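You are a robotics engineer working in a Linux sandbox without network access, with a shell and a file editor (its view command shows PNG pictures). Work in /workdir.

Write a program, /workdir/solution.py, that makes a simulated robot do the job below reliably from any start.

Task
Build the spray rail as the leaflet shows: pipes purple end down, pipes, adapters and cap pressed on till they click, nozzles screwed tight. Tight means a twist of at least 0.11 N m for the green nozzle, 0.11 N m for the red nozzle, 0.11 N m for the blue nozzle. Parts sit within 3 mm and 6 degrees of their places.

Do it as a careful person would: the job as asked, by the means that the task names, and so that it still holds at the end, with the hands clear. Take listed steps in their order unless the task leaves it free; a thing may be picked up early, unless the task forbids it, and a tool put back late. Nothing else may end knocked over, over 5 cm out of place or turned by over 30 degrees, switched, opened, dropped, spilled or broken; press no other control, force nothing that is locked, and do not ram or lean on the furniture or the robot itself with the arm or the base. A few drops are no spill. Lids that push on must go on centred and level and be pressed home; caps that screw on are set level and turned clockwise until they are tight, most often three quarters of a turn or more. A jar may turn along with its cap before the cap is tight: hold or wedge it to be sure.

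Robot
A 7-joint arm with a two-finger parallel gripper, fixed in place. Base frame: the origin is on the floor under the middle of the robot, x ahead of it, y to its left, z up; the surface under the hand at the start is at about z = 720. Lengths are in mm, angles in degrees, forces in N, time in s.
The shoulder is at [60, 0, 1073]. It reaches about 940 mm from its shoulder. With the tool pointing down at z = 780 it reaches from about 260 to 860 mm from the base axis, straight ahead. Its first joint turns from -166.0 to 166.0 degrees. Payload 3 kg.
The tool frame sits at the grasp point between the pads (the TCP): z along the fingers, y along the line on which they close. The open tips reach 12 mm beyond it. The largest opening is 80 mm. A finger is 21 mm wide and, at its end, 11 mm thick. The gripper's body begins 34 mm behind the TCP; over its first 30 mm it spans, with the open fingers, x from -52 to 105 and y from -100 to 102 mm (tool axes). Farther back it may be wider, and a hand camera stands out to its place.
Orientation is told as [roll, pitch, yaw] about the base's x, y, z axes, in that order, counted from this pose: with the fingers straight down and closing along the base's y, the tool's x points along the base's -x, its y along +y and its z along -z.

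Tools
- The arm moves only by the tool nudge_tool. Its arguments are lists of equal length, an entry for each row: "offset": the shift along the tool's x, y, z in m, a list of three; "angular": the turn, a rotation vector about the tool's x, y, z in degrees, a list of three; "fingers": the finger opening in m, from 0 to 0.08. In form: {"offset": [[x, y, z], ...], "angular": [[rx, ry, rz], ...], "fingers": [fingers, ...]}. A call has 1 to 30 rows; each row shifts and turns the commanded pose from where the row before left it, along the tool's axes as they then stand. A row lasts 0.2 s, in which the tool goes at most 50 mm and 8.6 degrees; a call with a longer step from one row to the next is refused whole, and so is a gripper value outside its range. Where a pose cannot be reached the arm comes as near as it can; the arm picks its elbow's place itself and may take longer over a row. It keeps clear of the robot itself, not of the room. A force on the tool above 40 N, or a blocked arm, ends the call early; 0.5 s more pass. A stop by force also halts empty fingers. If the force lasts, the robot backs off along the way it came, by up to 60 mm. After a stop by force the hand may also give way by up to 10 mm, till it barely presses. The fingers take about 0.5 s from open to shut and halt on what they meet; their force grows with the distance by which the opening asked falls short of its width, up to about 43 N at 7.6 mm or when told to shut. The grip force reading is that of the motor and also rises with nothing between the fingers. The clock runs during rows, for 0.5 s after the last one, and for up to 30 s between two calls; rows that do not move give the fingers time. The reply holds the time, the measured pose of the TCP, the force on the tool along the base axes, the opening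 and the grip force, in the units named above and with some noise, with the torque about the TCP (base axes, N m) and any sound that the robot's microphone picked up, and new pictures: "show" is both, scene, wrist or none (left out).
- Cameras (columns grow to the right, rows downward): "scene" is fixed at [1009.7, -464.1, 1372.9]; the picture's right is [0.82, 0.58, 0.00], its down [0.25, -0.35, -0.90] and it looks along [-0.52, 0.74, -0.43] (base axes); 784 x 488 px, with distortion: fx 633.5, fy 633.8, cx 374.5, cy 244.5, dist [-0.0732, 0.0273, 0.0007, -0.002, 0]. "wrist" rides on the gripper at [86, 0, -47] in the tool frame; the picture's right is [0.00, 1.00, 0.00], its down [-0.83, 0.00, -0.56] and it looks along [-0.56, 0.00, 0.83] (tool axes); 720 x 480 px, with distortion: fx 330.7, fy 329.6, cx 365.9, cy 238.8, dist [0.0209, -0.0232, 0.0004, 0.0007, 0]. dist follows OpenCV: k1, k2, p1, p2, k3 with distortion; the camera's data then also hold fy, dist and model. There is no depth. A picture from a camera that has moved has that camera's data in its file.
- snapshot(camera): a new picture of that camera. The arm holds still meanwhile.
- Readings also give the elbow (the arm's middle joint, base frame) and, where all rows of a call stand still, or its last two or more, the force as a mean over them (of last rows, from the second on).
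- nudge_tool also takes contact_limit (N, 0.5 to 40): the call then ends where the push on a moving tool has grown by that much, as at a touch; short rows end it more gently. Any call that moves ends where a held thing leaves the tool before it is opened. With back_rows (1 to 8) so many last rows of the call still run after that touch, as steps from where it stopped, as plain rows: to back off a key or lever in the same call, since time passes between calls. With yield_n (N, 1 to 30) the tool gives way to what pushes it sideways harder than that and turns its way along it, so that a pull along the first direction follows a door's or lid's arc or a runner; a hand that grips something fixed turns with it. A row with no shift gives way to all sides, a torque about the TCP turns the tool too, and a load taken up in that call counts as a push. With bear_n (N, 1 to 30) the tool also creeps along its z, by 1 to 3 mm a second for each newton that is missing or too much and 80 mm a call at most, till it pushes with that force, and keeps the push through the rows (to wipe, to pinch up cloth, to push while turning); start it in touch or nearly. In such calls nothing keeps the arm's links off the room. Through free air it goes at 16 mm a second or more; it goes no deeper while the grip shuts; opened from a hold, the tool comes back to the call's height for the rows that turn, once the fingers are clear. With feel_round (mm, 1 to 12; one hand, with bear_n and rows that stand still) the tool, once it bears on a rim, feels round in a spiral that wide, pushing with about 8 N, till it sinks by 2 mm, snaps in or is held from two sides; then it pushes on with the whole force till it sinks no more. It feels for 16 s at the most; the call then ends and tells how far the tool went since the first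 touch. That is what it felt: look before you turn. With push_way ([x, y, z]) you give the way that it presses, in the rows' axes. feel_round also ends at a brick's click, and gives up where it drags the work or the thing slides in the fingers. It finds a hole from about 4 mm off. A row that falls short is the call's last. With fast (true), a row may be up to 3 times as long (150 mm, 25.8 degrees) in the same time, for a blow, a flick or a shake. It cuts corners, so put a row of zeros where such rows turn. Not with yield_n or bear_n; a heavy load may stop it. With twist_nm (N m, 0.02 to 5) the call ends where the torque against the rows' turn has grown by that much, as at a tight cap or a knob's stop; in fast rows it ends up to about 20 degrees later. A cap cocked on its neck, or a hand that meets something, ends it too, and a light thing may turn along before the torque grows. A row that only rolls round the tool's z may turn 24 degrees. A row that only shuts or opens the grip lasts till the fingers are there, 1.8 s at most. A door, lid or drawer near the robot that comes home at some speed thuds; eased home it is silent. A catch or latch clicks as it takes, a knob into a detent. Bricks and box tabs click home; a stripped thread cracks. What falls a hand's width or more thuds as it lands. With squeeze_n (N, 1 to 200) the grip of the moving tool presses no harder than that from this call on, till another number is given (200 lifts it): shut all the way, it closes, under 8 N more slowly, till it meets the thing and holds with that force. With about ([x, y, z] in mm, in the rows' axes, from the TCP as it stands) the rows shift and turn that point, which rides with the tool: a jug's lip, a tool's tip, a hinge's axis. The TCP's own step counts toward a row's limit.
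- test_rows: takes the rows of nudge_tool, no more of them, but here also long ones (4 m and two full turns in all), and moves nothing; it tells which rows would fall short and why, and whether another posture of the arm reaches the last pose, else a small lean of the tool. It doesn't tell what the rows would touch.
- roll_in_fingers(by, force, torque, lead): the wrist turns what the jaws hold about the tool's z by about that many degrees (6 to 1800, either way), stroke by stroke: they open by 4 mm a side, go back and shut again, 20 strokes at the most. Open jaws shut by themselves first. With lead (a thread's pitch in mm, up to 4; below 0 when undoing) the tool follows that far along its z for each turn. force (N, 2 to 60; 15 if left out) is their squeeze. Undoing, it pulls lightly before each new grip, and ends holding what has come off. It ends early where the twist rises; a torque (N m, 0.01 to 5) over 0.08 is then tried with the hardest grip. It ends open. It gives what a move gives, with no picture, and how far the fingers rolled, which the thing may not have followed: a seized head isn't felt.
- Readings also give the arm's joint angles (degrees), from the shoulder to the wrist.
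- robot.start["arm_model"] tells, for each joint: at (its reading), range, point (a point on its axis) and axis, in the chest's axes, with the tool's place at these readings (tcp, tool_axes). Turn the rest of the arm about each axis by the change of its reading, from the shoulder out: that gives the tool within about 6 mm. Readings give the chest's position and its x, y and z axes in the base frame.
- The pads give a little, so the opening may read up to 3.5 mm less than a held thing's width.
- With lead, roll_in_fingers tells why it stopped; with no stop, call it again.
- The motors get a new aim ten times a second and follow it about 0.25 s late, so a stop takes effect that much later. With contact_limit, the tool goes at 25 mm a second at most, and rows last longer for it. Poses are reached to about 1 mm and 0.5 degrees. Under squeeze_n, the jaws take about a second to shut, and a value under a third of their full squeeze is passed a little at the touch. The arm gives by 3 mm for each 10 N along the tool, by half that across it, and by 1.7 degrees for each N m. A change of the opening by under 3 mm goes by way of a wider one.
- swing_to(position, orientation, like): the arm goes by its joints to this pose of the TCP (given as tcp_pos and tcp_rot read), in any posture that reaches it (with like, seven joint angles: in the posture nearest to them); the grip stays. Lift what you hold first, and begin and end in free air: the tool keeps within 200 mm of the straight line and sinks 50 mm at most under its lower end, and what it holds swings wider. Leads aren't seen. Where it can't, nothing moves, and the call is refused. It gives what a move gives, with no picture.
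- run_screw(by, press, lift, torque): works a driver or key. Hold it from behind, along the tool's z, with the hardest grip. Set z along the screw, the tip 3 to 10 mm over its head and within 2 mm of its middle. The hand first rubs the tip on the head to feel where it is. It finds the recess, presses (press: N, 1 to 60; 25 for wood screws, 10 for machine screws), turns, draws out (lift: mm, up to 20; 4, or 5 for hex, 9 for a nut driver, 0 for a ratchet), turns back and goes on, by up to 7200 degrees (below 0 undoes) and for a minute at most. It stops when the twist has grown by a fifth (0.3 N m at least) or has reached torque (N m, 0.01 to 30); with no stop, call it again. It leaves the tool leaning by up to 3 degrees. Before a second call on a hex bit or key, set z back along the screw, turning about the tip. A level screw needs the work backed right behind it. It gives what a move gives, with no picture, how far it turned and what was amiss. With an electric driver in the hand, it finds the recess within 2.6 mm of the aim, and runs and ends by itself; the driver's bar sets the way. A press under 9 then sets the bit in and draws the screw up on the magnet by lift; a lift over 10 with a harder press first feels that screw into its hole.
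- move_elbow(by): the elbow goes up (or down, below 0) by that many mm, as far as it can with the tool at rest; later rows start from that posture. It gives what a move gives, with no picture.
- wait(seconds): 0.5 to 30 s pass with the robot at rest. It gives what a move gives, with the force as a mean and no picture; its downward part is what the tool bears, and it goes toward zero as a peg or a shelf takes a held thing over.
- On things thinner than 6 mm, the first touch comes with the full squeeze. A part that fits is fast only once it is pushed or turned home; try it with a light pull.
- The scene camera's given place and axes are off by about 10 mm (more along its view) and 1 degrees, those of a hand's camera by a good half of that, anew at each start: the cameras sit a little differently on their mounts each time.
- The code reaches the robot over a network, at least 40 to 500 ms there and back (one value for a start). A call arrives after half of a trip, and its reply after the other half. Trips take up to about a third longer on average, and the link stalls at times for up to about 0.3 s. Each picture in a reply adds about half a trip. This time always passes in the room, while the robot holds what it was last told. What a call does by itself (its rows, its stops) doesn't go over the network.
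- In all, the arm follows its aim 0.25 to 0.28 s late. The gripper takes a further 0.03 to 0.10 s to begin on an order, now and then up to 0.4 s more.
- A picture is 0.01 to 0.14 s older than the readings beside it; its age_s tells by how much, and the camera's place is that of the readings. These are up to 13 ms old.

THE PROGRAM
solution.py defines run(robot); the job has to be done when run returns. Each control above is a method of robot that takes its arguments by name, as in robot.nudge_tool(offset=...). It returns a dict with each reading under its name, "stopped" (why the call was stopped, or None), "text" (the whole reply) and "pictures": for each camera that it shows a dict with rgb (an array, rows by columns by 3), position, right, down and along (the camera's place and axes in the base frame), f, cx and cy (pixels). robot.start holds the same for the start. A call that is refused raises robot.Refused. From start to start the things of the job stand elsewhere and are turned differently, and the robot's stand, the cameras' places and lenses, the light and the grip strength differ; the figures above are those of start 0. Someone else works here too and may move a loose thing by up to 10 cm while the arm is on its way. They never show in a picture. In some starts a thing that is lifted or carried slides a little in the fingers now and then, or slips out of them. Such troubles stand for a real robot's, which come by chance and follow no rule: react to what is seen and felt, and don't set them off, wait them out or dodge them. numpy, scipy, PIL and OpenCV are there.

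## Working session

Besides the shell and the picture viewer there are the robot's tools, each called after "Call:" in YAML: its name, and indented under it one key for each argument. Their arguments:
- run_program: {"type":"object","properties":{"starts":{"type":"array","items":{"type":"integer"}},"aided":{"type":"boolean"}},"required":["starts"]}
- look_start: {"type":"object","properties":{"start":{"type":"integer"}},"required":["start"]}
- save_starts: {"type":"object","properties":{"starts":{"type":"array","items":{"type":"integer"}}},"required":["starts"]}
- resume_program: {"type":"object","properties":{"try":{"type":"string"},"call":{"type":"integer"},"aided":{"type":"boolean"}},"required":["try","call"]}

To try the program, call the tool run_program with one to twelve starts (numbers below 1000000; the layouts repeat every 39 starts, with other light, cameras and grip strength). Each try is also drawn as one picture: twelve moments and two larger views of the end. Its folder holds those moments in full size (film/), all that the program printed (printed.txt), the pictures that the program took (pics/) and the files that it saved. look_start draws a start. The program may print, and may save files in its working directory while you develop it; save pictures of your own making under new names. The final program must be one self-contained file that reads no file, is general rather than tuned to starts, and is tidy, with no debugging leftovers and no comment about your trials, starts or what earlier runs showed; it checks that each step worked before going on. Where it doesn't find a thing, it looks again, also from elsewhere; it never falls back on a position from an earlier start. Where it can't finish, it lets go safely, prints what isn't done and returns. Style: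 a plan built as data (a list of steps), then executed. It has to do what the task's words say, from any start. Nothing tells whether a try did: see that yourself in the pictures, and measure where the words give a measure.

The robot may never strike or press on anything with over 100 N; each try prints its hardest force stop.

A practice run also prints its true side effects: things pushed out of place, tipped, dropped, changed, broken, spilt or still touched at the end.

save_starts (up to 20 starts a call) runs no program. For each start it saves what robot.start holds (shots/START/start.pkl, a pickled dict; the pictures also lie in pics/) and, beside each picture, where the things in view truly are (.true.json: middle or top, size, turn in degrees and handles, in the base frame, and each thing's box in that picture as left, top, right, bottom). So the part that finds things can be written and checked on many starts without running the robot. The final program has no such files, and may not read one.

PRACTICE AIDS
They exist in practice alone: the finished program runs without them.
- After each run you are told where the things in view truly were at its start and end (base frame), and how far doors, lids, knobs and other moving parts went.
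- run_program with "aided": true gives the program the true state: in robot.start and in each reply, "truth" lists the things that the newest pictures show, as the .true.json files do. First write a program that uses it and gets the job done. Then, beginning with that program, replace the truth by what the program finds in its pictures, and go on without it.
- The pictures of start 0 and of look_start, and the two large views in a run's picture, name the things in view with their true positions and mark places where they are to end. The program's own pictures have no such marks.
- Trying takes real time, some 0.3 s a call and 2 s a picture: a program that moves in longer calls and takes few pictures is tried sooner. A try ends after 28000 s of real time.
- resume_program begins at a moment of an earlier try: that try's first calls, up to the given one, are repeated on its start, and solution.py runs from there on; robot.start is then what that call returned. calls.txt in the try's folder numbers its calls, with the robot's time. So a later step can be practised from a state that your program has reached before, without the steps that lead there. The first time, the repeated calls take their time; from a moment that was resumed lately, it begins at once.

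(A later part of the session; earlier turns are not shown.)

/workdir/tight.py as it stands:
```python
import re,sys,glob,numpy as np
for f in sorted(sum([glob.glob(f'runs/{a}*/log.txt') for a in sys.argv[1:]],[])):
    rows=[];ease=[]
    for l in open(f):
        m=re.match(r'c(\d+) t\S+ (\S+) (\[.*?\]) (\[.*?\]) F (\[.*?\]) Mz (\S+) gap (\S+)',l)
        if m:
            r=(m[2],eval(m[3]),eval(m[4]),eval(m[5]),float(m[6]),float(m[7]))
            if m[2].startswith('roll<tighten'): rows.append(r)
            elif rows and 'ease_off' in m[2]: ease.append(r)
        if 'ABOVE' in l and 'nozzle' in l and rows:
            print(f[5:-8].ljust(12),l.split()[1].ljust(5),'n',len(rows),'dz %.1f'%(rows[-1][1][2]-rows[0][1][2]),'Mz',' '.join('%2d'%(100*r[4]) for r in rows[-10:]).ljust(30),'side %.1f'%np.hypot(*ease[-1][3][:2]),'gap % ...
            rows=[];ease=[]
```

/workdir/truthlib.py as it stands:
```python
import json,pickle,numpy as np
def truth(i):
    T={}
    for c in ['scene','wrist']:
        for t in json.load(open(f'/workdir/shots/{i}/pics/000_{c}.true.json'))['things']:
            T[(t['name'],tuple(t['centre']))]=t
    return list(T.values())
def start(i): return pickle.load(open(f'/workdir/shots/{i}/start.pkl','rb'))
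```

```bash
cd /workdir; cat src/k_arm.py; cat dev.py dry.py why.py
```

```text
# ---------------------------------------------------------------- the arm

STILL = np.zeros((2, 3))
SIDEWAYS_GIVE = 0.15


def poses_between(start, end, step):
    """Tool poses from one to another: round the shoulder rather than past it, easing in and out of long moves."""
    def polar(point, axes):
        heading, lean = heading_and_lean(point, axes)
        return np.r_[bearing(point - SHOULDER), np.linalg.norm((point - SHOULDER)[:2]), point[2], heading, lean]

    first, last = polar(*start), polar(*end)
    change = last - first
    length = np.linalg.norm([np.radians(change[0]) * max(first[1], last[1]), change[1], change[2]])
    turning = abs(change[3]) + np.linalg.norm(change[4:])
    count = int(np.ceil(max(length / step, turning / 8, 1)))
    speeds = np.ones(count) if count < 3 or step < 10 else np.r_[0.5, np.ones(count - 1), 0.5]
    poses = []
    for share in np.cumsum(speeds) / speeds.sum():
        around, out, z, heading, *lean = first + share * change
        poses.append((at_height(SHOULDER + out * level(around), z), turn(lean) @ attitude(heading)))
    return poses


def rows_through(poses):
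    """The shifts and turns, in tool axes, that lead from each pose to the next."""
    return [(axes.T @ (there - here), turn_vector(axes.T @ next_axes))
            for (here, axes), (there, next_axes) in zip(poses, poses[1:])]


class Arm:
    """Moves the tool to poses in the base frame and keeps the newest readings."""

    def __init__(self, robot):
        self.robot = robot
        self.opening = 80.0
        self.sounds = []
        self.came_apart = False
        self.read(robot.start)

    def read(self, reply):
        self.position = np.array(reply["tcp_pos"], float)
        self.axes = Rotation.from_euler("xyz", reply["tcp_rot"], degrees=True).as_matrix() @ TOOL_DOWN
        self.force = np.array(reply["wrist_force"], float)
        self.twist = reply["moment"][2]
        self.gap = reply["finger_gap"]
        self.elbow_swing = abs(reply["joint angles"][2])
        self.stopped = reply.get("stopped") or ("a link touched something" if "leant on" in reply["text"] else None)
        self.fell_short = "out of reach" in reply["text"]
        for sound in (line for line in reply["text"].splitlines() if line.startswith("heard")):
            self.sounds.append(sound)
            if "pop" in sound or "snap" in sound:
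                self.came_apart = sound.rfind("pop") > sound.rfind("snap")

    @property
    def pose(self):
        return self.position, self.axes

    @property
    def heading(self):
        return heading_and_lean(*self.pose)[0]

    def heard(self, *words):
        return any(word in sound for sound in self.sounds for word in words)

    def arguments(self, rows):
        shifts, turns = np.array(rows, float).transpose(1, 0, 2)
        return dict(offset=(shifts / 1000).tolist(), angular=turns.tolist(), fingers=[self.opening / 1000] * len(rows))

    def run_rows(self, rows, **options):
        """Rows are (shift, turn) in tool axes. Tells whether they ran to their end."""
        for first in range(0, len(rows), 30):
            self.read(self.robot.nudge_tool(**self.arguments(rows[first:first + 30]), **options))
            if self.stopped or self.fell_short:
                return False
        return True

    def set_fingers(self, opening, **options):
        self.opening = float(np.clip(opening, 0, 80))
        self.run_rows([STILL], **options)

    def relief(self):
        """The shift that takes away the present sideways push on the tool."""
        return SIDEWAYS_GIVE * self.force * [1, 1, 0] @ self.axes

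    def bear(self, force, rows, **options):
        """Pushes straight down with a force."""
        first = STILL if "feel_round" in options else (self.relief(), STILL[1])
        return self.run_rows([first] + [STILL] * (rows - 1), bear_n=force, push_way=(-UP @ self.axes).tolist(), **options)

    def ramp_push(self, force):
        """Changes the downward push in steps, so that the arm's give does not load the work sideways."""
        for level_now in np.linspace(self.force[2], force, int(abs(force - self.force[2]) / 7) + 2)[1:]:
            self.bear(float(np.clip(level_now, 1, 30)), 4, yield_n=2)

    def ease_off(self):
        """Takes the push off again, so that the hand stays put when it opens."""
        self.ramp_push(1.5)

    def roll(self, angle, step, **options):
        """Turns the tool clockwise about its own axis, by at most step degrees a row. A pushing tool gives way sideways."""
        count, shift = int(np.ceil(abs(angle) / step)), STILL[0]
        if "bear_n" in options:
            shift, options["yield_n"] = self.relief(), 2
        return self.run_rows([(shift * (row == 0), [0, 0, angle / count]) for row in range(count)], **options)

    def raise_elbow(self):
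        if self.elbow_swing > 27:
            self.read(self.robot.move_elbow(by=200))

    def move(self, position, axes=None, step=40.0, **options):
        poses = poses_between(self.pose, (position, self.axes if axes is None else axes), step)
        return self.run_rows(rows_through([self.pose] + poses), **options)

    def move_freely(self, position, axes=None, step=40.0, **options):
        """A move through free air, which has to arrive."""
        for _ in range(3):
            if self.move(position, axes, step, **options) or (options and np.linalg.norm(self.position - position) < 2):
                return
            if self.stopped:
                raise Trouble(f"the arm was stopped on its way ({self.stopped})")
        if np.linalg.norm(self.position - position) > 8:
            raise Trouble("the arm could not reach a place")

    def settle(self, position, axes, tolerance=0.6, **options):
        """Moves to a pose and corrects what the joints' friction leaves."""
        for _ in range(5):
            self.move_freely(position, axes, 4 if options else 15, **options)
            miss = position - self.position
            exact = np.linalg.norm(miss * [1, 1, 0.6]) < tolerance and np.linalg.norm(turn_vector(self.axes.T @ axes)) < 0.7
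            if exact or self.stopped:
                break

    def can_reach(self, *stations):
        """Asks the robot whether it could go through these poses."""
        poses = [self.pose]
        for station in stations:
            leg = poses_between(poses[-1], station, 40)
            poses += leg[::-int(np.ceil(len(leg) / 9))][::-1]
        return "every row is in reach" in self.robot.test_rows(**self.arguments(rows_through(poses)))["text"]

    def picture(self):
        self.read(self.robot.wait(seconds=0.5))
        return View(self.robot.snapshot(camera="wrist")["pictures"]["wrist"], self.pose, self.gap)




import builtins, pickle, sys, time, traceback
def log(*a): builtins.print(*a, file=open('log.txt','a'))
def print(*a): builtins.print(*a); log('##', *a)
def _who(n=3):
    f=sys._getframe(2); names=[]
    while f and len(names)<n:
        if f.f_code.co_name not in ('run_rows','_rd','move','f','<genexpr>','<listcomp>'): names.append(f.f_code.co_name)
        f=f.f_back
    return '<'.join(names)
_read = Arm.read
def _rd(self, r):
    _read(self, r)
    extra = [l[:130].replace('the force on the tool changed by as much as was asked; the commanded pose now lies on the row\'s line, as far along as the tool go','CONTACT') for l in r['text'].split('\n') if not l.startswith(('t:','tcp_','wrist_f','moment','finger_','joint','elbow','chest','mean'))]
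    log('c%d t%.1f' % (getattr(self.robot,'calls',0), r['t']), _who(), r['tcp_pos'], r['tcp_rot'], 'F', r['wrist_force'], 'Mz', r['moment'][2], 'gap', r['finger_gap'], 'J', [round(j) for j in r.get('joint angles',r.get('joint_angles',[]))], extra if extra else '')
    return r
Arm.read = _rd
SPY=[None]
class Spy:
    def __init__(s, robot): s.r=robot; s.n=0; s.calls=0; s.last=robot.start; s.truth=robot.start.get('truth'); SPY[0]=s
    def __getattr__(s, k):
        v=getattr(s.r,k)
        if k in ('nudge_tool','wait','test_rows','move_elbow'):
            def f(**kw):
                s.calls+=1; r=v(**kw)
                if k!='test_rows': s.last=r
                elif 'every row is in reach' not in r['text']: log('   test_rows:', r['text'][:260].replace('\n',' '))
                return r
            return f
        return v
    def snapshot(s, camera):
        r=s.r.snapshot(camera=camera); s.n+=1; s.calls+=1; s.truth=r.get('truth')
        p=dict(r['pictures'][camera]); p['rgb']=cv2.imencode('.png',p['rgb'])[1]
        sc=SCENE[0]
        state={q.name:(q.pose and (q.pose.foot,q.pose.axis),q.grip and (q.grip.foot,q.grip.axis),q.fitted) for q in sc.parts} if sc else None
        pickle.dump(dict(pic=p,truth=r.get('truth'),state=state,who=_who(4),cal=sc and sc.calibration,**{k:s.last[k] for k in ('tcp_pos','tcp_rot','finger_gap','t')}),open(f'v{s.n:03d}.pkl','wb')); log('   snap',s.n)
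        return r
SCENE=[None]
def r1(x): return np.round(x,1).tolist()
def true_of(name, near):
    key='screen' if 'screen' in name else name
    c=[t for t in (SPY[0].truth or []) if key in t['name'] and 'board' not in t['name']]
    if not c: return ''
    t=min(c,key=lambda t:np.linalg.norm(np.array(t['centre'])-near)); return 'TRUE %s tilt %s err %s'%(t['centre'],t['tilt'],r1(near-t['centre']))
def wrap(cls,name,after):
    old=getattr(cls,name)
    def f(self,*a,**k):
        t=time.process_time(); r=old(self,*a,**k); after(self,r,time.process_time()-t,*a,**k); return r
    setattr(cls,name,f)
def _init(self,r,t,*a): SCENE[0]=self
wrap(Scene,'__init__',_init)
SCORES={}
_search=search
def search(*a):
    r=_search(*a); SCORES.clear(); SCORES.update(r); return r
def _searched(self,r,t,views,*a):
    log('   SEARCH cpu %.0f'%t,'missing',[p.name for p in self.missing()])
    for p in SCORES: log('     >' if len(SCORES)<5 or SCORES[p]<0.3 or p.pose.tilt>1 else '      ',p.name,'%.2f'%SCORES[p],r1(p.pose.at(p.shape.height/2)),'tilt %.0f'%p.pose.tilt,'light %.2f'%(p.lightness or 0))
wrap(Scene,'search',_searched)
def _surveyed(self,r,t):
    b=self.bench; log('   BENCH',r1(b.rail.middle),r1(b.rail.angle),r1(b.limits),r1(b.sockets[:,:2]),np.round(self.calibration[0],2))
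    pickle.dump({**b.__dict__,'rail':(b.rail.middle,b.rail.angle),**{k:[(o.middle,o.axes,o.half,o.radius,o.firm) for o in v] for k,v in b.__dict__.items() if isinstance(v,list)}},open('bench.pk','wb'))
    pickle.dump(dict(cal=self.calibration,parts={p.name:(p.pose and (p.pose.foot,p.pose.axis),p.fitted,p.lightness) for p in self.parts},opening=80),open('state_0.pk','wb'))
wrap(Scene,'survey',_surveyed)
def _like(self,r,t,shape,pose):
    w=_who(2)
    if any(k in w for k in ('check','hover','sight_mate','sight_part')) and 'search' not in w: LIKES.append('%s %.2f'%(shape.kind[:3],r))
LIKES=[]
wrap(Matcher,'likeness',_like)
def likes():
    s=' '.join(LIKES); LIKES.clear(); return s
wrap(Scene,'check',lambda self,r,t: log('   CHECK',r,likes()))
def _plan(self,c,t,part,*a,**k):
    log('   PLAN',part.name,'cpu %.1f'%t, c and 'cost %.1f grip %s slant %.0f easing %.0f pick h%.0f lean %.0f open %.0f place h%.0f lean %.0f open %.0f'%(c.cost,r1(c.grip.foot),angle_between(c.grip.axis,-UP),c.easing,heading_and_lean(c.pick.position,c.pick.axes)[0],lean_of(c.pick.axes),c.pick.opening,heading_and_lean(c.place.position,c.place.axes)[0],lean_of(c.place.axes),c.place.opening))
wrap(Hand,'plan',_plan)
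def _shut(self,r,t,part):
    if 'grip_nozzle' not in _who(3): log('   GRIP',part.name,r1(part.grip.foot),r1(100*part.grip.axis),true_of(part.name,part.grip.from_tool(*self.arm.pose).at(part.shape.height/2)))
wrap(Hand,'shut_on',_shut)
def _hov(self,r,t,part,*a):
    log('   HELD',part.name,r1(part.grip.foot),r1(100*part.grip.axis),likes(),true_of(part.name,part.grip.from_tool(*self.arm.pose).at(part.shape.height/2)))
wrap(Hand,'hover',_hov)
wrap(Fitter,'sight_mate',lambda self,r,t,j,v,p: log('   MATE',r1(j.seat.foot),'moved',r1((j.seat.foot-j.mate.pose.foot)[:2]),likes()))
wrap(Fitter,'sight_part',lambda self,r,t,j: log('   ABOVE',j.part.name,r and round(r,1),likes(),true_of(j.part.name,j.seat.at(j.part.shape.height/2))))
_execute=execute
def execute(step,joint,fitter):
    sc=fitter.scene; pz=lambda p: p and (p.foot,p.axis)
    if joint.part.fitted: return
    pickle.dump(dict(cal=sc.calibration,parts={p.name:(pz(p.pose),p.fitted,p.lightness) for p in sc.parts},opening=sc.arm.opening),open('state_%d.pk'%SPY[0].calls,'wb'))
    log('== STEP',step.part,'call',SPY[0].calls,'real',time.strftime('%H:%M:%S'))
    _execute(step,joint,fitter)
def restore(d,call):
    def survey(self):
        S=pickle.load(open(f'/workdir/runs/{d}/state_{call}.pk','rb')); B=pickle.load(open(f'/workdir/runs/{d}/bench.pk','rb'))
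        self.calibration=S['cal']; self.arm.opening=S['opening']; SPY[0].calls=call
        b=self.bench=Bench.__new__(Bench)
        for k,v in B.items(): setattr(b,k,[Obstacle(*o) for o in v] if isinstance(v,list) else v)
        b.rail=Frame(*B['rail']); pickle.dump(B,open('bench.pk','wb'))
        for p in self.parts:
            pose,p.fitted,p.lightness=S['parts'][p.name]; p.pose=pose and Pose(*pose)
    Scene.survey=survey
    Fitter.is_shut_in_later=lambda *a: False
_run=run
def run(robot):
    try: _run(Spy(robot))
    except Exception: log(traceback.format_exc()); raise
# offline dry run of the planning, with parts teleported
from devlib import *
def dry(d):
    sc,parts=load_scene(d); F=Fitter(sc.arm,sc); H=F.hand; out=[]
    def take(part,grip,stance): part.pose=None; part.grip=grip
    def set_down(part,target,stance,easing): part.pose=target; part.grip=None; out.append('[moved %s]'%part.name)
    H.take=take; H.lift=lambda:None; H.set_down=set_down; sc.find=lambda *a:None; F.recover=lambda j:None
    joints=joints_of(PLAN,parts,sc.bench); t=time.time()
    for j in joints: F.keep_in_reach(j,joints)
    for j in joints:
        k=j.part.shape.kind
        try: H.fetch(j.part,Pose(j.seat.at({'screen':8,'nozzle':4.4}.get(k,0)),UP),MOST_LEAN[k])
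        except Trouble as e: out.append('FAIL %s %s'%(j.part.name,e))
        j.part.pose,j.part.grip,j.part.fitted=j.seat,None,True
    print(d,'%.0fs'%(time.time()-t),out)
for d in sys.argv[1:]: dry(d)
from devlib import *
def oname(sc,o):
    b=sc.bench
    for k in ('flats','walls','manifold'):
        for i,x in enumerate(getattr(b,k)):
            if np.allclose(o.middle,x.middle) and np.allclose(o.half,x.half): return k+str(i)
    return ('table' if o.half[0]>1500 else 'obs')+str(np.round(b.rail.local(o.middle)))
def why(sc,p,n=6,gl=None):
    obs=sc.obstacles(p); res=[]; w=WIDTHS[p.shape.kind]+9
    for c,g in gl or grips(p):
        for spin in range(0,360,10):
            pos,ax=tool_pose(g,p.pose,spin)
            r=min(reach_margin(pos,ax),reach_margin(pos+130*UP,ax))
            if r>-25 and abs(ax[2,1])<.45 and lean_of(ax)<70:
                cl=clearances(pos,ax,obs,w); k=cl.argmin(); pts=hand_points(pos,ax,w); i=(obs[k].distance(pts)-MARGINS).argmin()
                res.append((min(cl.min(),r),cl.min(),r,c,lean_of(ax),heading_and_lean(pos,ax)[0],angle_between(g.axis,-UP)*np.sign(g.axis[0]),g.foot.round(),oname(sc,obs[k]),((pts[i]-pos)@ax).round()))
    print(p.name,np.round(sc.bench.rail.local(p.pose.foot)),'axis',p.pose.axis,'cols: min clear reach cost lean heading slant')
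    for r in sorted(res,key=lambda r:-r[0])[:n]: print('  ',np.round(r[1:7]),*r[7:])
if __name__=='__main__':
    sc,parts=load_scene('027_start6',0); why(sc,parts['purple adapter'])
    sc,parts=load_scene('027_start9',145); p=parts['stub pipe']; a=level(49+90); p.pose=Pose(np.array([43,842,733.4])-26*a,a); why(sc,p)
    sc,parts=load_scene('027_start13',0); p=parts['short riser']
    for n in ('grey adapter','stub pipe','long riser'): parts[n].pose=None
    why(sc,p)
    sc,parts=load_scene('027_start5',264); p=parts['black adapter']
    print([l for l in open('runs/027_start5/log.txt') if l.startswith('c26')][:4])
```

```bash
cd /workdir; cat src/g_bench.py src/h_parts.py; cat sub.py; cat devlib.py
```

```text
# ---------------------------------------------------------------- what stands fixed on the bench

LEAFLET_WIDTH, LEAFLET_TOP_Z, LEAFLET_SLANT = 420.0, 985.0, 27.0


def measure_rail(views, rough):
    """The rail's frame from its four sockets, which may lie one place to either side of the rough frame's."""
    matcher, rims, scores = Matcher(views), [], []
    for u in np.arange(-225, 226, 90):
        pose = matcher.fit(SOCKET, Pose(rough.point(u, 0, SOCKET_RIM_Z - SOCKET.height), UP), level_freedoms(16))
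        rims.append(pose.foot)
        scores.append(matcher.likeness(SOCKET, pose))
    first = np.argmax([min(scores[i:i + 4]) for i in range(3)])
    rims = np.array(rims[first:first + 4])
    rail = Frame(rims.mean(0), bearing(np.array(SOCKET_OFFSETS) @ rims))
    if min(scores[first:first + 4]) < 0.15 or np.abs(rail.point(SOCKET_OFFSETS, 0) - rims)[:, :2].max() > 2.5:
        raise Trouble("the rail's four sockets are not in view")
    return rail


def tableness(colours):
    red, green, blue = np.moveaxis(colours, -1, 0)
    return (np.hypot(red - green, blue - green) < 0.055) & (green > -0.5) | (green > 0.4)


def socket_places(views, rail):
    """The middles of the sockets' floors, counted from the brass inlet."""
    brass = [seen_as(views, rail.point(side * np.arange(178, 200, 3), 0, 765), woodiness).mean() for side in (-1, 1)]
    return rail.point(SOCKET_OFFSETS if brass[0] > brass[1] else SOCKET_OFFSETS[::-1], 0, SOCKET_FLOOR_Z)


@dataclass
class Obstacle:
    """A box of these half sizes whose x-y section is grown by a radius; so also a cylinder along its z."""
    middle: np.ndarray
    axes: np.ndarray
    half: tuple
    radius: float = 0.0
    firm: bool = False

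    @property
    def top(self):
        return self.middle[2] + np.abs(self.axes[2]) @ self.half + self.radius * np.hypot(*self.axes[2, :2])

    def distance(self, points):
        beyond = np.abs((points - self.middle) @ self.axes) - self.half
        x, y, z = beyond[..., 0], beyond[..., 1], beyond[..., 2]
        side = np.hypot(np.maximum(x, 0), np.maximum(y, 0)) + np.minimum(np.maximum(x, y), 0) - self.radius
        return np.hypot(np.maximum(side, 0), np.maximum(z, 0)) + np.minimum(np.maximum(side, z), 0)


def slab(frame, half_u, half_v, top, u=0.0, v=0.0):
    return Obstacle(frame.point(u, v, top - 500), frame.axes, (half_u, half_v, 500))


def cylinder(pose, radius, height):
    return Obstacle(pose.at(height / 2), turn(shortest_turn(UP, pose.axis + 1e-6)), (0, 0, height / 2), radius)


def best_run(values):
    """The first and last index of the stretch with the greatest sum."""
    sums = np.r_[0, np.cumsum(values)]
    last = np.argmax(sums - np.minimum.accumulate(sums))
    return np.array([np.argmin(sums[:last + 1]), last])


def find_leaflet(points, rail):
    """The slanted sheet behind the rail, from the points that were seen above the table."""
    u, v = rail.local(points)
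    points = points[(points[:, 2] > TABLE_Z + 15) & (v > 70) & (v < 400) & (np.abs(u) < 400)]
    best = []
    for yaw in np.arange(-25, 25.1, 0.5):
        axes = turn((rail.angle + yaw) * UP) @ turn([-LEAFLET_SLANT, 0, 0])
        depth = points @ axes[:, 1]
        close = np.abs(depth - depth[:, None]) < 3
        if len(points) and close.sum(1).max() > len(best):
            best, best_axes = points[close[close.sum(1).argmax()]], axes
    if len(best) < 15:
        raise Trouble("the leaflet is not in view")
    across = np.sort(best @ best_axes[:, 0])[[0, -1]]
    middle = best_axes @ [across.mean(), np.median(best @ best_axes[:, 1]) + 60, best.mean(0) @ best_axes[:, 2]]
    middle = middle + best_axes[:, 2] * (LEAFLET_TOP_Z - 60 * np.sin(np.radians(LEAFLET_SLANT)) - middle[2]) / best_axes[2, 2]
    half_width = max(LEAFLET_WIDTH - np.ptp(across) / 2, np.ptp(across) / 2)
    return Obstacle(middle - 200 * best_axes[:, 2], best_axes, (half_width, 60, 200))


def find_boards(views, rail, limits):
    """The loose wooden boards: their flat tops, and the rows of pegs or cups on them."""
    step = 2.0
    grid = rail.grid(*limits, step, TABLE_Z + 9)
    u, v = rail.local(grid)
    wood = (seen_as(views, grid, woodiness) > 0.5) & ((np.abs(u) > 198) | (np.abs(v) > 60))
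    wood = cv2.morphologyEx(wood.astype(np.uint8), cv2.MORPH_CLOSE, np.ones((3, 3)))
    count, labels = cv2.connectedComponents(cv2.morphologyEx(wood, cv2.MORPH_OPEN, np.ones((4, 4))))
    flats, rows = [], []
    for label in range(1, count):
        middle, sides, angle = cv2.minAreaRect(grid[labels == label][:, :2].astype(np.float32))
        if max(sides) > 110 and min(sides) < 80:
            frame = Frame(at_height(middle, 0), angle + 90 * (sides[1] > sides[0]))
            half, top, peg_top = (max(sides) / 2 + 2, 730, 747) if max(sides) > 185 else (max(sides) / 2 + 2, 728, 738)
            flats.append(slab(frame, half, min(sides) / 2 + 1, top))
            rows.append(slab(frame, half - 16, 11, peg_top))
    return flats, rows


class Bench:
    """The rail, the table's extent and everything on it that is no part of the job."""

    def __init__(self, views, rough_rail, points):
        self.rail = rail = measure_rail(views, rough_rail)
        self.sockets = socket_places(views, rail)
        table = seen_as(views, rail.grid((-800, 800), (-480, 600), 4, TABLE_Z), tableness) - 0.5
        first, last = best_run(table[50:140].mean(0))
        self.limits = (4.0 * np.array([first, last]) - 800, 4.0 * best_run(table[:, first:last].mean(1)) - 480)
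        (left, right), (_, back) = self.limits
        flats, pegs = find_boards(views, rail, self.limits)
        self.flats = flats + [slab(rail, 190, 42, RAIL_BOARD_Z)]
        self.walls = [slab(rail, 200, 900, 1400, u=left - 200), slab(rail, 200, 900, 1400, u=right + 300),
                      slab(rail, 900, 200, 1400, v=back + 200), find_leaflet(points, rail)]
        downstream = unit(self.sockets[3] - self.sockets[0])
        self.manifold = [cylinder(Pose(at_height(self.sockets[0] - 72 * downstream, 761), downstream), 19, 388)]
        self.manifold += [cylinder(Pose(floor, UP), 17, SOCKET_RIM_Z - SOCKET_FLOOR_Z) for floor in self.sockets]
        self.manifold = [replace(piece, firm=True) for piece in self.manifold]
        self.rail_body = self.manifold + self.flats[-1:]
        clamps = [slab(rail, 10, 34, 744, u=u) for u in (-90, 90)]
        table_top = slab(rail, 2000, 2000, TABLE_Z)
        self.obstacles = self.flats + pegs + self.walls + self.manifold + clamps + [table_top]

    def floors_near(self, point):
        """The heights that a thing seen near this point may rest on."""
        distances = [flat.distance(at_height(point, TABLE_Z - 100)) for flat in self.flats]
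        tops = [flat.top for flat, distance in zip(self.flats, distances) if distance < 10]
        return tops + [TABLE_Z] * bool(min(distances) > -8)


# ---------------------------------------------------------------- finding the parts

@dataclass(eq=False)
class Part:
    """A loose part has a pose once it is found, and a grip instead while it is held."""
    name: str
    shape: Shape
    paint: str
    pose: Pose = None
    grip: Pose = None
    fitted: bool = False
    lightness: float = None

    def obstacles(self):
        if self.shape.kind == "adapter":
            return [cylinder(self.pose, 16.5, 26), cylinder(self.pose, 9, self.shape.height)]
        return [cylinder(self.pose, self.shape.radius + 0.3, self.shape.height)]

    @property
    def top(self):
        return self.pose.at(self.shape.height)


PAINTED_HEIGHT = 12.0
SURE, LIKELY = 0.33, 0.2


def peaks_of(score, grid, bench, least):
    """The places where a map of the bench peaks, the highest first."""
    score = score.astype(np.float32)
    peaks = (score == cv2.dilate(score, np.ones((9, 9)))) & (score > least)
    places = grid[peaks][np.argsort(-score[peaks])]
    free = np.min([thing.distance(places * [1, 1, 0] + 761 * UP) for thing in bench.walls + bench.manifold], 0) > 3
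    return places[free]


def spots(views, bench, z, paint):
    """Where the views agree on a patch of this paint at this height."""
    step = 2.5
    grid = bench.rail.grid(*bench.limits, step, z + 2)
    stricter = {"white": -0.3, "charcoal": 0.3, "dark": 0.3}.get(paint, 0)
    share = seen_as(views, grid, lambda colours: paint_match(colours + stricter, paint))
    contrast = cv2.GaussianBlur(share, (0, 0), 4 / step) - 0.6 * cv2.GaussianBlur(share, (0, 0), 20 / step)
    return peaks_of(contrast, grid, bench, 0.08)


def rings(views, bench, z, radius):
    """Where the views agree on a round edge of this radius at this height."""
    step = 2.0
    grid = bench.rail.grid(*bench.limits, step, z)
    y, x = np.mgrid[-11:12, -11:12] * step
    ring = np.exp(-((np.hypot(x, y) - radius) / 1.5) ** 2 + 2j * np.arctan2(y, x))

    def roundness(colours):
        xx, xy, yy = np.moveaxis(edge_tensor(100 * np.exp(colours)), -1, 0)
        return cv2.filter2D(xx - yy, -1, ring.real) + cv2.filter2D(2 * xy, -1, ring.imag)

    return peaks_of(seen_as(views, grid, roundness) / np.abs(ring).sum(), grid, bench, 0.15)


def rest_freedoms(pose, size):
    """How a part that stands or lies on a level floor can be out of place."""
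    return freedoms(size * np.eye(3)[:2], [] if abs(pose.axis[2]) > 0.9 else [min(size, 8) * UP])


def guesses(matcher, bench, part, posture, taken):
    """Rough poses for a part that stands (1), lies (0) or stands on its head (-1)."""
    shape = part.shape
    marks = [(PAINTED_HEIGHT, spots, part.paint)]
    if shape.kind == "adapter" and posture == 1:
        marks.append((shape.height, spots, "dark"))
    if shape.kind == "cap" and posture:
        marks = [(shape.height * (posture == 1), rings, shape.radius - 0.5)]
    axes = [posture * UP] if posture else [unit(level(angle) + shape.taper * UP) for angle in range(0, 360, 15)]
    for height, finder, feature in marks:
        rise = {1: height, 0: shape.radius - shape.taper * (shape.height - 2 - height), -1: shape.height - height}[posture]
        places = finder(matcher.views, bench, TABLE_Z + rise, feature)
        for spot in [spot for spot in places if all(thing.distance(spot) > 1 for thing in taken)][:8]:
            poses = [Pose(at_height(spot, floor + rise) - height * axis, axis)
                     for floor in bench.floors_near(spot) for axis in axes]
            best = Matcher([sighting.view for sighting in matcher.sightings(shape, poses[0], 3)])
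            suits = [max([s.colour_match() for s in best.sightings(shape, pose)], default=0) for pose in poses]
            yield from (pose for pose, suit in zip(poses, suits) if suit > max(0.12, 0.7 * max(suits)))


def share_out(finds, wanted, least):
    """Gives each part its best find, the surest first, with no two in one place."""
    chosen = {}
    for score, shape, pose in sorted(finds, key=lambda find: -find[0]):
        core = pose.at(np.linspace(4, shape.height - 4, 6)[:, None])
        free = all(cylinder(other, part.shape.radius, part.shape.height).distance(core).min() > 3
                   for part, (_, other) in chosen.items())
        takers = [part for part in wanted if part.shape is shape and part not in chosen]
        if free and takers and score > least:
            chosen[takers[0]] = (score, pose)
    return chosen


def search(views, bench, wanted, taken, least):
    """Looks for parts in some views, and gives a pose to those that it finds with at least this likeness."""
    matcher, finds, chosen = Matcher(views, bench.rail_body + taken), [], {}
    for posture in (1, -1, 0):
        sure = [part for part, (score, _) in chosen.items() if score > SURE and (posture == 0 or part.shape.kind == "pipe")]
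        known = taken + [cylinder(chosen[part][1], part.shape.radius, part.shape.height) for part in sure]
        for shape, part in {part.shape: part for part in wanted if part not in sure}.items():
            for guess in guesses(matcher, bench, part, posture, known):
                pose = matcher.fit(shape, guess, rest_freedoms(guess, shape.radius + 5), 2 + (posture == 0))
                finds.append((matcher.likeness(shape, pose) * (1 if posture == 1 else 0.9), shape, pose))
        chosen = share_out(finds, wanted, least)
    for part, (_, pose) in chosen.items():
        ways_up = [matcher.fit(part.shape, way, rest_freedoms(way, 1.5))
                   for way in (pose, Pose(pose.at(part.shape.height), -pose.axis))]
        part.pose = max(ways_up, key=lambda way: matcher.likeness(part.shape, way) * (1 + 0.05 * way.axis[2]))
        colours, faces = map(np.concatenate, zip(*[s.colours() for s in matcher.sightings(part.shape, part.pose)]))
        part.lightness = np.percentile(colours[faces < 4].mean(1), 20)
    return {part: score for part, (score, _) in chosen.items()}

def sub(p,*pairs):
    s=open(p).read()
    for a,b in pairs:
        assert a in s,(p,a)
        s=s.replace(a,b)
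    open(p,'w').write(s)
def between(p,a,b,new):
    s=open(p).read(); i=s.index(a); j=s.index(b,i); open(p,'w').write(s[:i]+new+s[j:])
import glob,pickle,time,sys,os
for _f in sorted(glob.glob('/workdir/src/*.py')): exec(compile(open(_f).read(),_f,'exec'))
from truthlib import truth as truth0, start as start0
def loadview(f):
    d=pickle.load(open(f,'rb')); p=d['pic']; p['rgb']=cv2.imdecode(p['rgb'],1)
    v=View(p,(np.array(d['tcp_pos'],float),Rotation.from_euler('xyz',d['tcp_rot'],degrees=True).as_matrix()@TOOL_DOWN),d['finger_gap']); v.truth=d['truth']; return v
def loadviews(d,n=None): return [loadview(f) for f in sorted(glob.glob(d+'/v[0-9]*.pkl'))[:n]]
def mount(d,n=11):
    f=d+'/mount.npy'
    if not os.path.exists(f): np.save(f,Matches(loadviews(d,n)).mount_error())
    return np.load(f)
def calibrated(d,n=11): 
    e=mount(d); vs=loadviews(d,n); cast=np.median([v.cast for v in vs[:11]],0); return [v.correct(e,cast) for v in vs]
def grid(ims,n):
    ims=list(ims)
    while len(ims)%n: ims.append(ims[0]*0)
    return np.vstack([np.hstack(ims[i:i+n]) for i in range(0,len(ims),n)])
def save(im,name='m'): cv2.imwrite(f'/workdir/v/{name}.png',np.ascontiguousarray(im[...,::-1]))
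SETS=[f'/workdir/runs/013_start{i}' for i in (0,1,2,4,6,13,19,24)]
np.set_printoptions(suppress=True,linewidth=200,precision=2)
def lv(f):
    d=pickle.load(open(f,'rb'))
    return View(d['pictures']['wrist'],(np.array(d['tcp_pos'],float),Rotation.from_euler('xyz',d['tcp_rot'],degrees=True).as_matrix()@TOOL_DOWN),d['finger_gap'])
def overlay(v,shape,pose,size=300,half=None,dots=True):
    c=v.project(pose.at(shape.height/2)[None])[0]
    ax,eye=pose.facing(v.position); P,T=shape.outline(eye); px=v.project(pose.foot+P@ax.T)
    if half is None: half=np.abs(px-c).max()*1.35+4 if len(px) else 50
    k=size/(2*half); M=np.array([[k,0,size/2-k*c[0]],[0,k,size/2-k*c[1]]])
    im=cv2.warpAffine(v.rgb,M,(size,size),flags=cv2.INTER_CUBIC)
    if dots:
        for q in px@M[:,:2].T+M[:,2]: cv2.circle(im,tuple((q*8).round().astype(int)),9,(0,255,255),-1,cv2.LINE_AA,3)
    return im
def shape_of(n):
    if 'screen' in n: return SCREEN
    if 'cap' in n: return CAP
    if 'adapter' in n: return adapter(n.split()[0])
    if 'nozzle' in n: return nozzle(n.split()[0])
    return pipe(dict(long=125,medium=100,short=75,stub=52)[n.split()[0]])
def bench_of(d,vs): return Bench(vs,Frame(*pickle.load(open(d+'/rail.pk','rb'))),np.load(d+'/pts.npy'))
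def draw_obs(v,obs,im=None):
    im=v.rgb.copy() if im is None else im
    for o in obs:
        h=np.array(o.half)+[o.radius,o.radius,0]
        if h.max()>1000: continue
        for a in range(3):
            b,c=[i for i in range(3) if i!=a]
            for sb in(-1,1):
                for sc in(-1,1):
                    P=np.zeros((150,3)); P[:,a]=np.linspace(-h[a],h[a],150); P[:,b]=sb*h[b]; P[:,c]=sc*h[c]
                    P=o.middle+P@o.axes.T; P=P[P[:,2]>=719.9]
                    for q in v.project(P) if len(P) else []: 
                        if abs(q).max()<2000: cv2.circle(im,tuple(q.round().astype(int)),0,(255,0,0))
    return im
def all_parts():
    ch=adapter('charcoal')
    return [Part(n,ch if p=='charcoal' else shape_of(n),p) for n,p in [('long riser','purple'),('medium riser','purple'),('short riser','purple'),('stub pipe','purple'),('purple adapter','purple'),('black adapter','charcoal'),('grey adapter','charcoal'),('red nozzle','red'),('green nozzle','green'),('blue nozzle','blue')]+[('yellow screen','yellow')]*3+[('flush cap','white')]]

def runview(d,n):
    f=f'{d}/v{n:03d}.pkl'; D=pickle.load(open(f,'rb')); v=loadview(f)
    if D.get('cal'): v.correct(*D['cal'])
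    v.state=D['state']; v.who=D['who']; return v

class FakeArm:
    def __init__(s): s.opening=80; s.position=np.array([475.,246,1034]); s.axes=TOOL_DOWN.copy()
    def can_reach(s,*a): return True
    @property
    def pose(s): return s.position,s.axes
def load_scene(d,call=None):
    d='/workdir/runs/'+d
    if call is None: call=min(int(f.split('_')[-1][:-3]) for f in glob.glob(d+'/state_*.pk'))
    S=pickle.load(open(f'{d}/state_{call}.pk','rb')); B=pickle.load(open(f'{d}/bench.pk','rb'))
    parts=kit(); sc=Scene(FakeArm(),list(parts.values())); sc.calibration=S['cal']
    b=sc.bench=Bench.__new__(Bench)
    for k,v in B.items(): setattr(b,k,[Obstacle(*o) for o in v] if isinstance(v,list) else v)
    b.rail=Frame(*B['rail'])
    for o in b.manifold+b.obstacles: o.firm=o.radius in (17,19)
    for p in sc.parts:
        pose,p.fitted,p.lightness=S['parts'][p.name]; p.pose=pose and Pose(*pose)
    return sc,parts
def views_where(word,dirs):
    for d in dirs:
        for f in sorted(glob.glob(f'/workdir/runs/{d}/v[0-9]*.pkl')):
            D=pickle.load(open(f,'rb'))
            if word in D.get('who',''):
                v=runview('/workdir/runs/'+d,int(f[-7:-4])); v.tag=d+f[-9:-4]; yield v
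```

```bash
cd /workdir; python why.py; python tight.py 027; for s in 5 6 9 13; do echo ==== $s; ./sl 027_start$s 170 | tail -12; done
```

```text
purple adapter [-287.  102.] axis [0. 0. 1.] cols: min clear reach cost lean heading slant
   [-10.  -7.  20.  20. 250.  20.] [-9.  0. 23.] obs[-284.    3.] [   0.    0. -140.]
   [ -8. -11.  30.  20. 250.  20.] [-12.  -0.  22.] obs[-284.    3.] [   0.    0. -140.]
   [-10. -12.  20.  20. 250.  20.] [-11.  -0.  17.] obs[-284.    3.] [   0.    0. -140.]
   [-12.  -8.  10.  20. 250.  20.] [-7.  0. 19.] obs[-284.    3.] [   0.    0. -140.]
   [-13. -11.  20.  20. 260.  20.] [-11.  -0.  17.] obs[-284.    3.] [  0. -54. -84.]
   [-13. -10.  30.  20. 260.  20.] [-12.  -0.  22.] obs[-284.    3.] [  0. -54. -84.]
stub pipe [-409.  -37.] axis [-0.75  0.66  0.  ] cols: min clear reach cost lean heading slant
short riser [-261.  -19.] axis [-0.52  0.85  0.  ] cols: min clear reach cost lean heading slant
   [  2.  21.  15.  22. 120. -70.] [57. -0. 31.] table[0. 0.] [-11.  30.  12.]
   [  2.  16.  25.  22. 120. -70.] [63. -0. 34.] table[0. 0.] [-11.  30.  12.]
   [  7.   2.  15.  20. 122. -70.] [57. -0. 31.] table[0. 0.] [-10.  18.  12.]
   [  4.   1.  14.  20. 122. -70.] [58. -0. 28.] table[0. 0.] [-10.  18.  12.]
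   [  0.   1.  12.  20. 122. -70.] [59. -0. 25.] table[0. 0.] [-10.  18.  12.]
   [ -1.  21.  14.  22. 120. -70.] [58. -0. 28.] table[0. 0.] [-11.  30.  12.]
['c26 t45.5 picture<look<look_from [394.4, 691.0, 997.3] [-0.3, 19.2, -152.9] F [-0.2, -0.5, 0.6] Mz -0.04 gap 80.2 J [46, 39, 26, 81, -36, 53, -122] \n', 'c260 t483.1 bear<ramp_push<ease_off [487.9, 593.6, 854.7] [-0.5, 0.1, 110.0] F [2.5, 1.4, 0.1] Mz -0.02 gap 31.7 J [54, 47, 1, 80, -1, 52, -55] \n', 'c261 t484.2 set_fingers<open<let_go [487.1, 593.1, 854.0] [0.1, 0.1, 109.5] F [0.3, 0.2, 0.7] Mz -0.03 gap 49.8 J [53, 47, 1, 80, -1, 53, -55] \n', 'c262 t486.1 move_freely<let_go<press [486.8, 595.4, 908.1] [0.1, 0.1, 109.5] F [0.4, -0.9, 0.3] Mz 0.0 gap 49.8 J [53, 43, 2, 79, -1, 58, -54] \n']
027_start11  red   n 10 dz -0.2 Mz 11  8 16 13  9 16 14 18 18 18  side 1.3 gap 23.9-23.9 tilt 0 err [-0.6, 1.2, 0.3]
027_start11  blue  n 9 dz -0.1 Mz  7 13 11 11 18 17 13 13 17     side 0.4 gap 23.6-23.6 tilt 0 err [-1.5, 1.2, 0.3]
027_start11  green n 7 dz -0.1 Mz 11  8 12 19 15 17 19           side 2.5 gap 23.4-23.4 tilt 0 err [-0.8, 0.4, 0.3]
027_start12  red   n 7 dz -0.1 Mz  6 10 14 20 14 15 16           side 1.5 gap 23.9-23.9 tilt 0 err [0.5, 1.0, 0.3]
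027_start12  blue  n 8 dz -0.1 Mz  9 12 13 13 16 16 17 20        side 2.5 gap 23.5-23.6 tilt 0 err [-0.2, 0.9, 0.3]
027_start12  green n 7 dz -0.3 Mz  6 13 18 13 13 14 20           side 1.0 gap 23.6-23.6 tilt 0 err [0.3, 0.5, 0.3]
027_start14  red   n 10 dz -0.3 Mz  7  7 10 11 13 11 14 18 17 18  side 0.6 gap 23.8-23.8 tilt 0 err [-0.6, -0.4, 0.3]
027_start14  blue  n 7 dz -0.3 Mz  6  7 16 13 20 18 17           side 0.5 gap 23.9-23.9 tilt 0 err [0.6, -0.4, 0.3]
027_start14  green n 7 dz -0.1 Mz  6 10 11 16 18 16 18           side 1.3 gap 24.0-24.0 tilt 0 err [0.3, -0.1, 0.3]
027_start8   red   n 7 dz -0.8 Mz 13  6 13 17 14 20 16           side 0.7 gap 23.8-23.9 tilt 0 err [1.1, 0.1, 0.3]
027_start8   blue  n 10 dz -0.2 Mz 13  9 14 12  8 20 15 17 16 24  side 0.4 gap 24.1-24.2 tilt 0 err [0.7, 1.3, 0.3]
027_start8   green n 8 dz -0.3 Mz  7  9 10 14 14 18 20 21        side 1.7 gap 24.2-24.2 tilt 0 err [0.2, 0.1, 0.3]
==== 5
   PLAN black adapter cpu 3.1 cost 13.7 grip [0.0, 0.0, 20.0] slant 0 easing 0 pick h130 lean 0 open 49 place h110 lean 0 open 49
## black adapter: there is no open way across the bench
   PLAN black adapter cpu 4.7 cost 13.7 grip [0.0, 0.0, 20.0] slant 0 easing 0 pick h130 lean 0 open 49 place h110 lean 0 open 49
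## black adapter: there is no open way across the bench
   PLAN black adapter cpu 3.6 cost 13.7 grip [0.0, 0.0, 20.0] slant 0 easing 0 pick h130 lean 0 open 49 place h110 lean 0 open 49
## black adapter: there is no open way across the bench
   PLAN black adapter cpu 5.0 cost 13.7 grip [0.0, 0.0, 20.0] slant 0 easing 0 pick h130 lean 0 open 49 place h110 lean 0 open 49
## black adapter: there is no open way across the bench
   PLAN black adapter cpu 4.5 cost 13.7 grip [0.0, 0.0, 20.0] slant 0 easing 0 pick h130 lean 0 open 49 place h110 lean 0 open 49
## black adapter: there is no open way across the bench
## Stopped: the black adapter could not be fitted
## Not done: black adapter, grey adapter, first screen, second screen, third screen, red nozzle, blue nozzle, green nozzle, flush cap
==== 6
   SEARCH cpu 1 missing []
     > purple adapter 0.43 [176.1, 837.7, 741.0] tilt 0 light -0.74
## purple adapter: the hand has no room to take it
   PLAN purple adapter cpu 3.0 None
   PLAN purple adapter cpu 3.5 None
   PLAN purple adapter cpu 3.6 None
   PLAN purple adapter cpu 4.4 None
   SEARCH cpu 1 missing []
     > purple adapter 0.43 [176.3, 837.5, 741.0] tilt 0 light -0.78
## purple adapter: the hand has no room to take it
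## Stopped: the purple adapter could not be fitted
## Not done: purple adapter, black adapter, grey adapter, first screen, second screen, third screen, red nozzle, blue nozzle, green nozzle, flush cap
==== 9
   SEARCH cpu 4 missing []
     > stub pipe 0.46 [42.8, 841.6, 733.4] tilt 90 light -0.35
## stub pipe: the hand has no room to take it
   PLAN stub pipe cpu 0.5 None
   PLAN stub pipe cpu 1.6 None
   PLAN stub pipe cpu 1.1 None
   PLAN stub pipe cpu 1.3 None
   SEARCH cpu 4 missing []
     > stub pipe 0.47 [42.7, 841.6, 733.4] tilt 90 light -0.34
## stub pipe: the hand has no room to take it
## Stopped: the stub pipe could not be fitted
## Not done: stub pipe, medium riser, purple adapter, black adapter, grey adapter, first screen, second screen, third screen, red nozzle, blue nozzle, green nozzle, flush
==== 13
   SEARCH cpu 4 missing []
     > short riser 0.50 [161.2, 694.8, 733.4] tilt 90 light -0.33
## short riser: the hand has no room to take it
   PLAN short riser cpu 0.4 None
   PLAN short riser cpu 1.4 None
   PLAN short riser cpu 1.0 None
   PLAN short riser cpu 1.1 None
   SEARCH cpu 4 missing []
     > short riser 0.48 [161.3, 694.8, 733.4] tilt 90 light -0.35
## short riser: the hand has no room to take it
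## Stopped: the short riser could not be fitted
## Not done: short riser, long riser, stub pipe, medium riser, purple adapter, black adapter, grey adapter, first screen, second screen, third screen, red nozzle, blue no
```

```bash
cd /workdir; ./sl 027_start11 190 | grep -n -B6 -A10 "sit properly" | head -60; ls runs/027_start11 | head -20
```

```text
39-   HELD black adapter [0.6, 0.0, 21.8] [0.3, 0.0, -100.0] ada 0.19 ada 0.24 ada 0.25 ada 0.24 TRUE [356.0, 588.0, 965.0] tilt 0 err [0.3, -0.5, 1.3]
40-   MATE [353.3, 587.5, 884.8] moved [-0.2, 0.2] pip 0.56
41-   ABOVE black adapter -0.2 ada 0.45 TRUE [353.0, 587.0, 906.0] tilt 1 err [0.3, 0.5, -0.2]
42-== STEP grey adapter call 241 real 16:35:46
43-   PLAN grey adapter cpu 4.5 cost 55.3 grip [10.0, 0.0, 17.3] slant 30 easing 0 pick h50 lean 30 open 49 place h90 lean 30 open 49
44-   GRIP grey adapter [9.6, 0.0, 17.1] [-50.0, -0.0, -86.6] TRUE [276.0, 819.0, 741.0] tilt 0 err [0.7, 0.6, 0.0]
45:## grey adapter: it does not sit properly in the fingers
46:## grey adapter: it does not sit properly in the fingers
47-   SEARCH cpu 21 missing ['grey adapter']
48-   SEARCH cpu 24 missing []
49-     > grey adapter 0.32 [306.8, 375.3, 741.0] tilt 0 light -0.72
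50-   PLAN grey adapter cpu 1.1 cost 7.6 grip [0.0, 0.0, 20.0] slant 0 easing 0 pick h100 lean 0 open 49 place h90 lean 0 open 49
51-   GRIP grey adapter [0.4, -0.0, 19.2] [0.5, 0.0, -100.0] TRUE [307.0, 375.0, 741.0] tilt 0 err [-0.4, 0.1, 0.0]
52-   HELD grey adapter [-0.5, -0.0, 19.2] [0.5, -0.0, -100.0] ada 0.20 ada 0.21 ada 0.21 ada 0.21 TRUE [482.0, 458.0, 940.0] tilt 1 err [-0.0, 1.4, 0.1]
53-   MATE [480.4, 460.5, 859.8] moved [-0.2, 0.4] pip 0.57
54-   ABOVE grey adapter -0.8 ada 0.37 TRUE [481.0, 460.0, 881.0] tilt 1 err [-0.6, 0.5, -0.2]
55-== STEP first screen call 345 real 16:39:55
56-   PLAN first screen cpu 1.4 cost 7.8 grip [0.0, 0.0, 30.0] slant 0 easing 0 pick h70 lean 0 open 32 place h110 lean 0 open 32
bench.pk
calls.txt
film
film.png
log.txt
pics
printed.txt
solution.py
state_0.pk
state_121.pk
state_149.pk
state_182.pk
state_209.pk
state_241.pk
state_345.pk
state_371.pk
state_398.pk
state_425.pk
state_579.pk
state_59.pk
```

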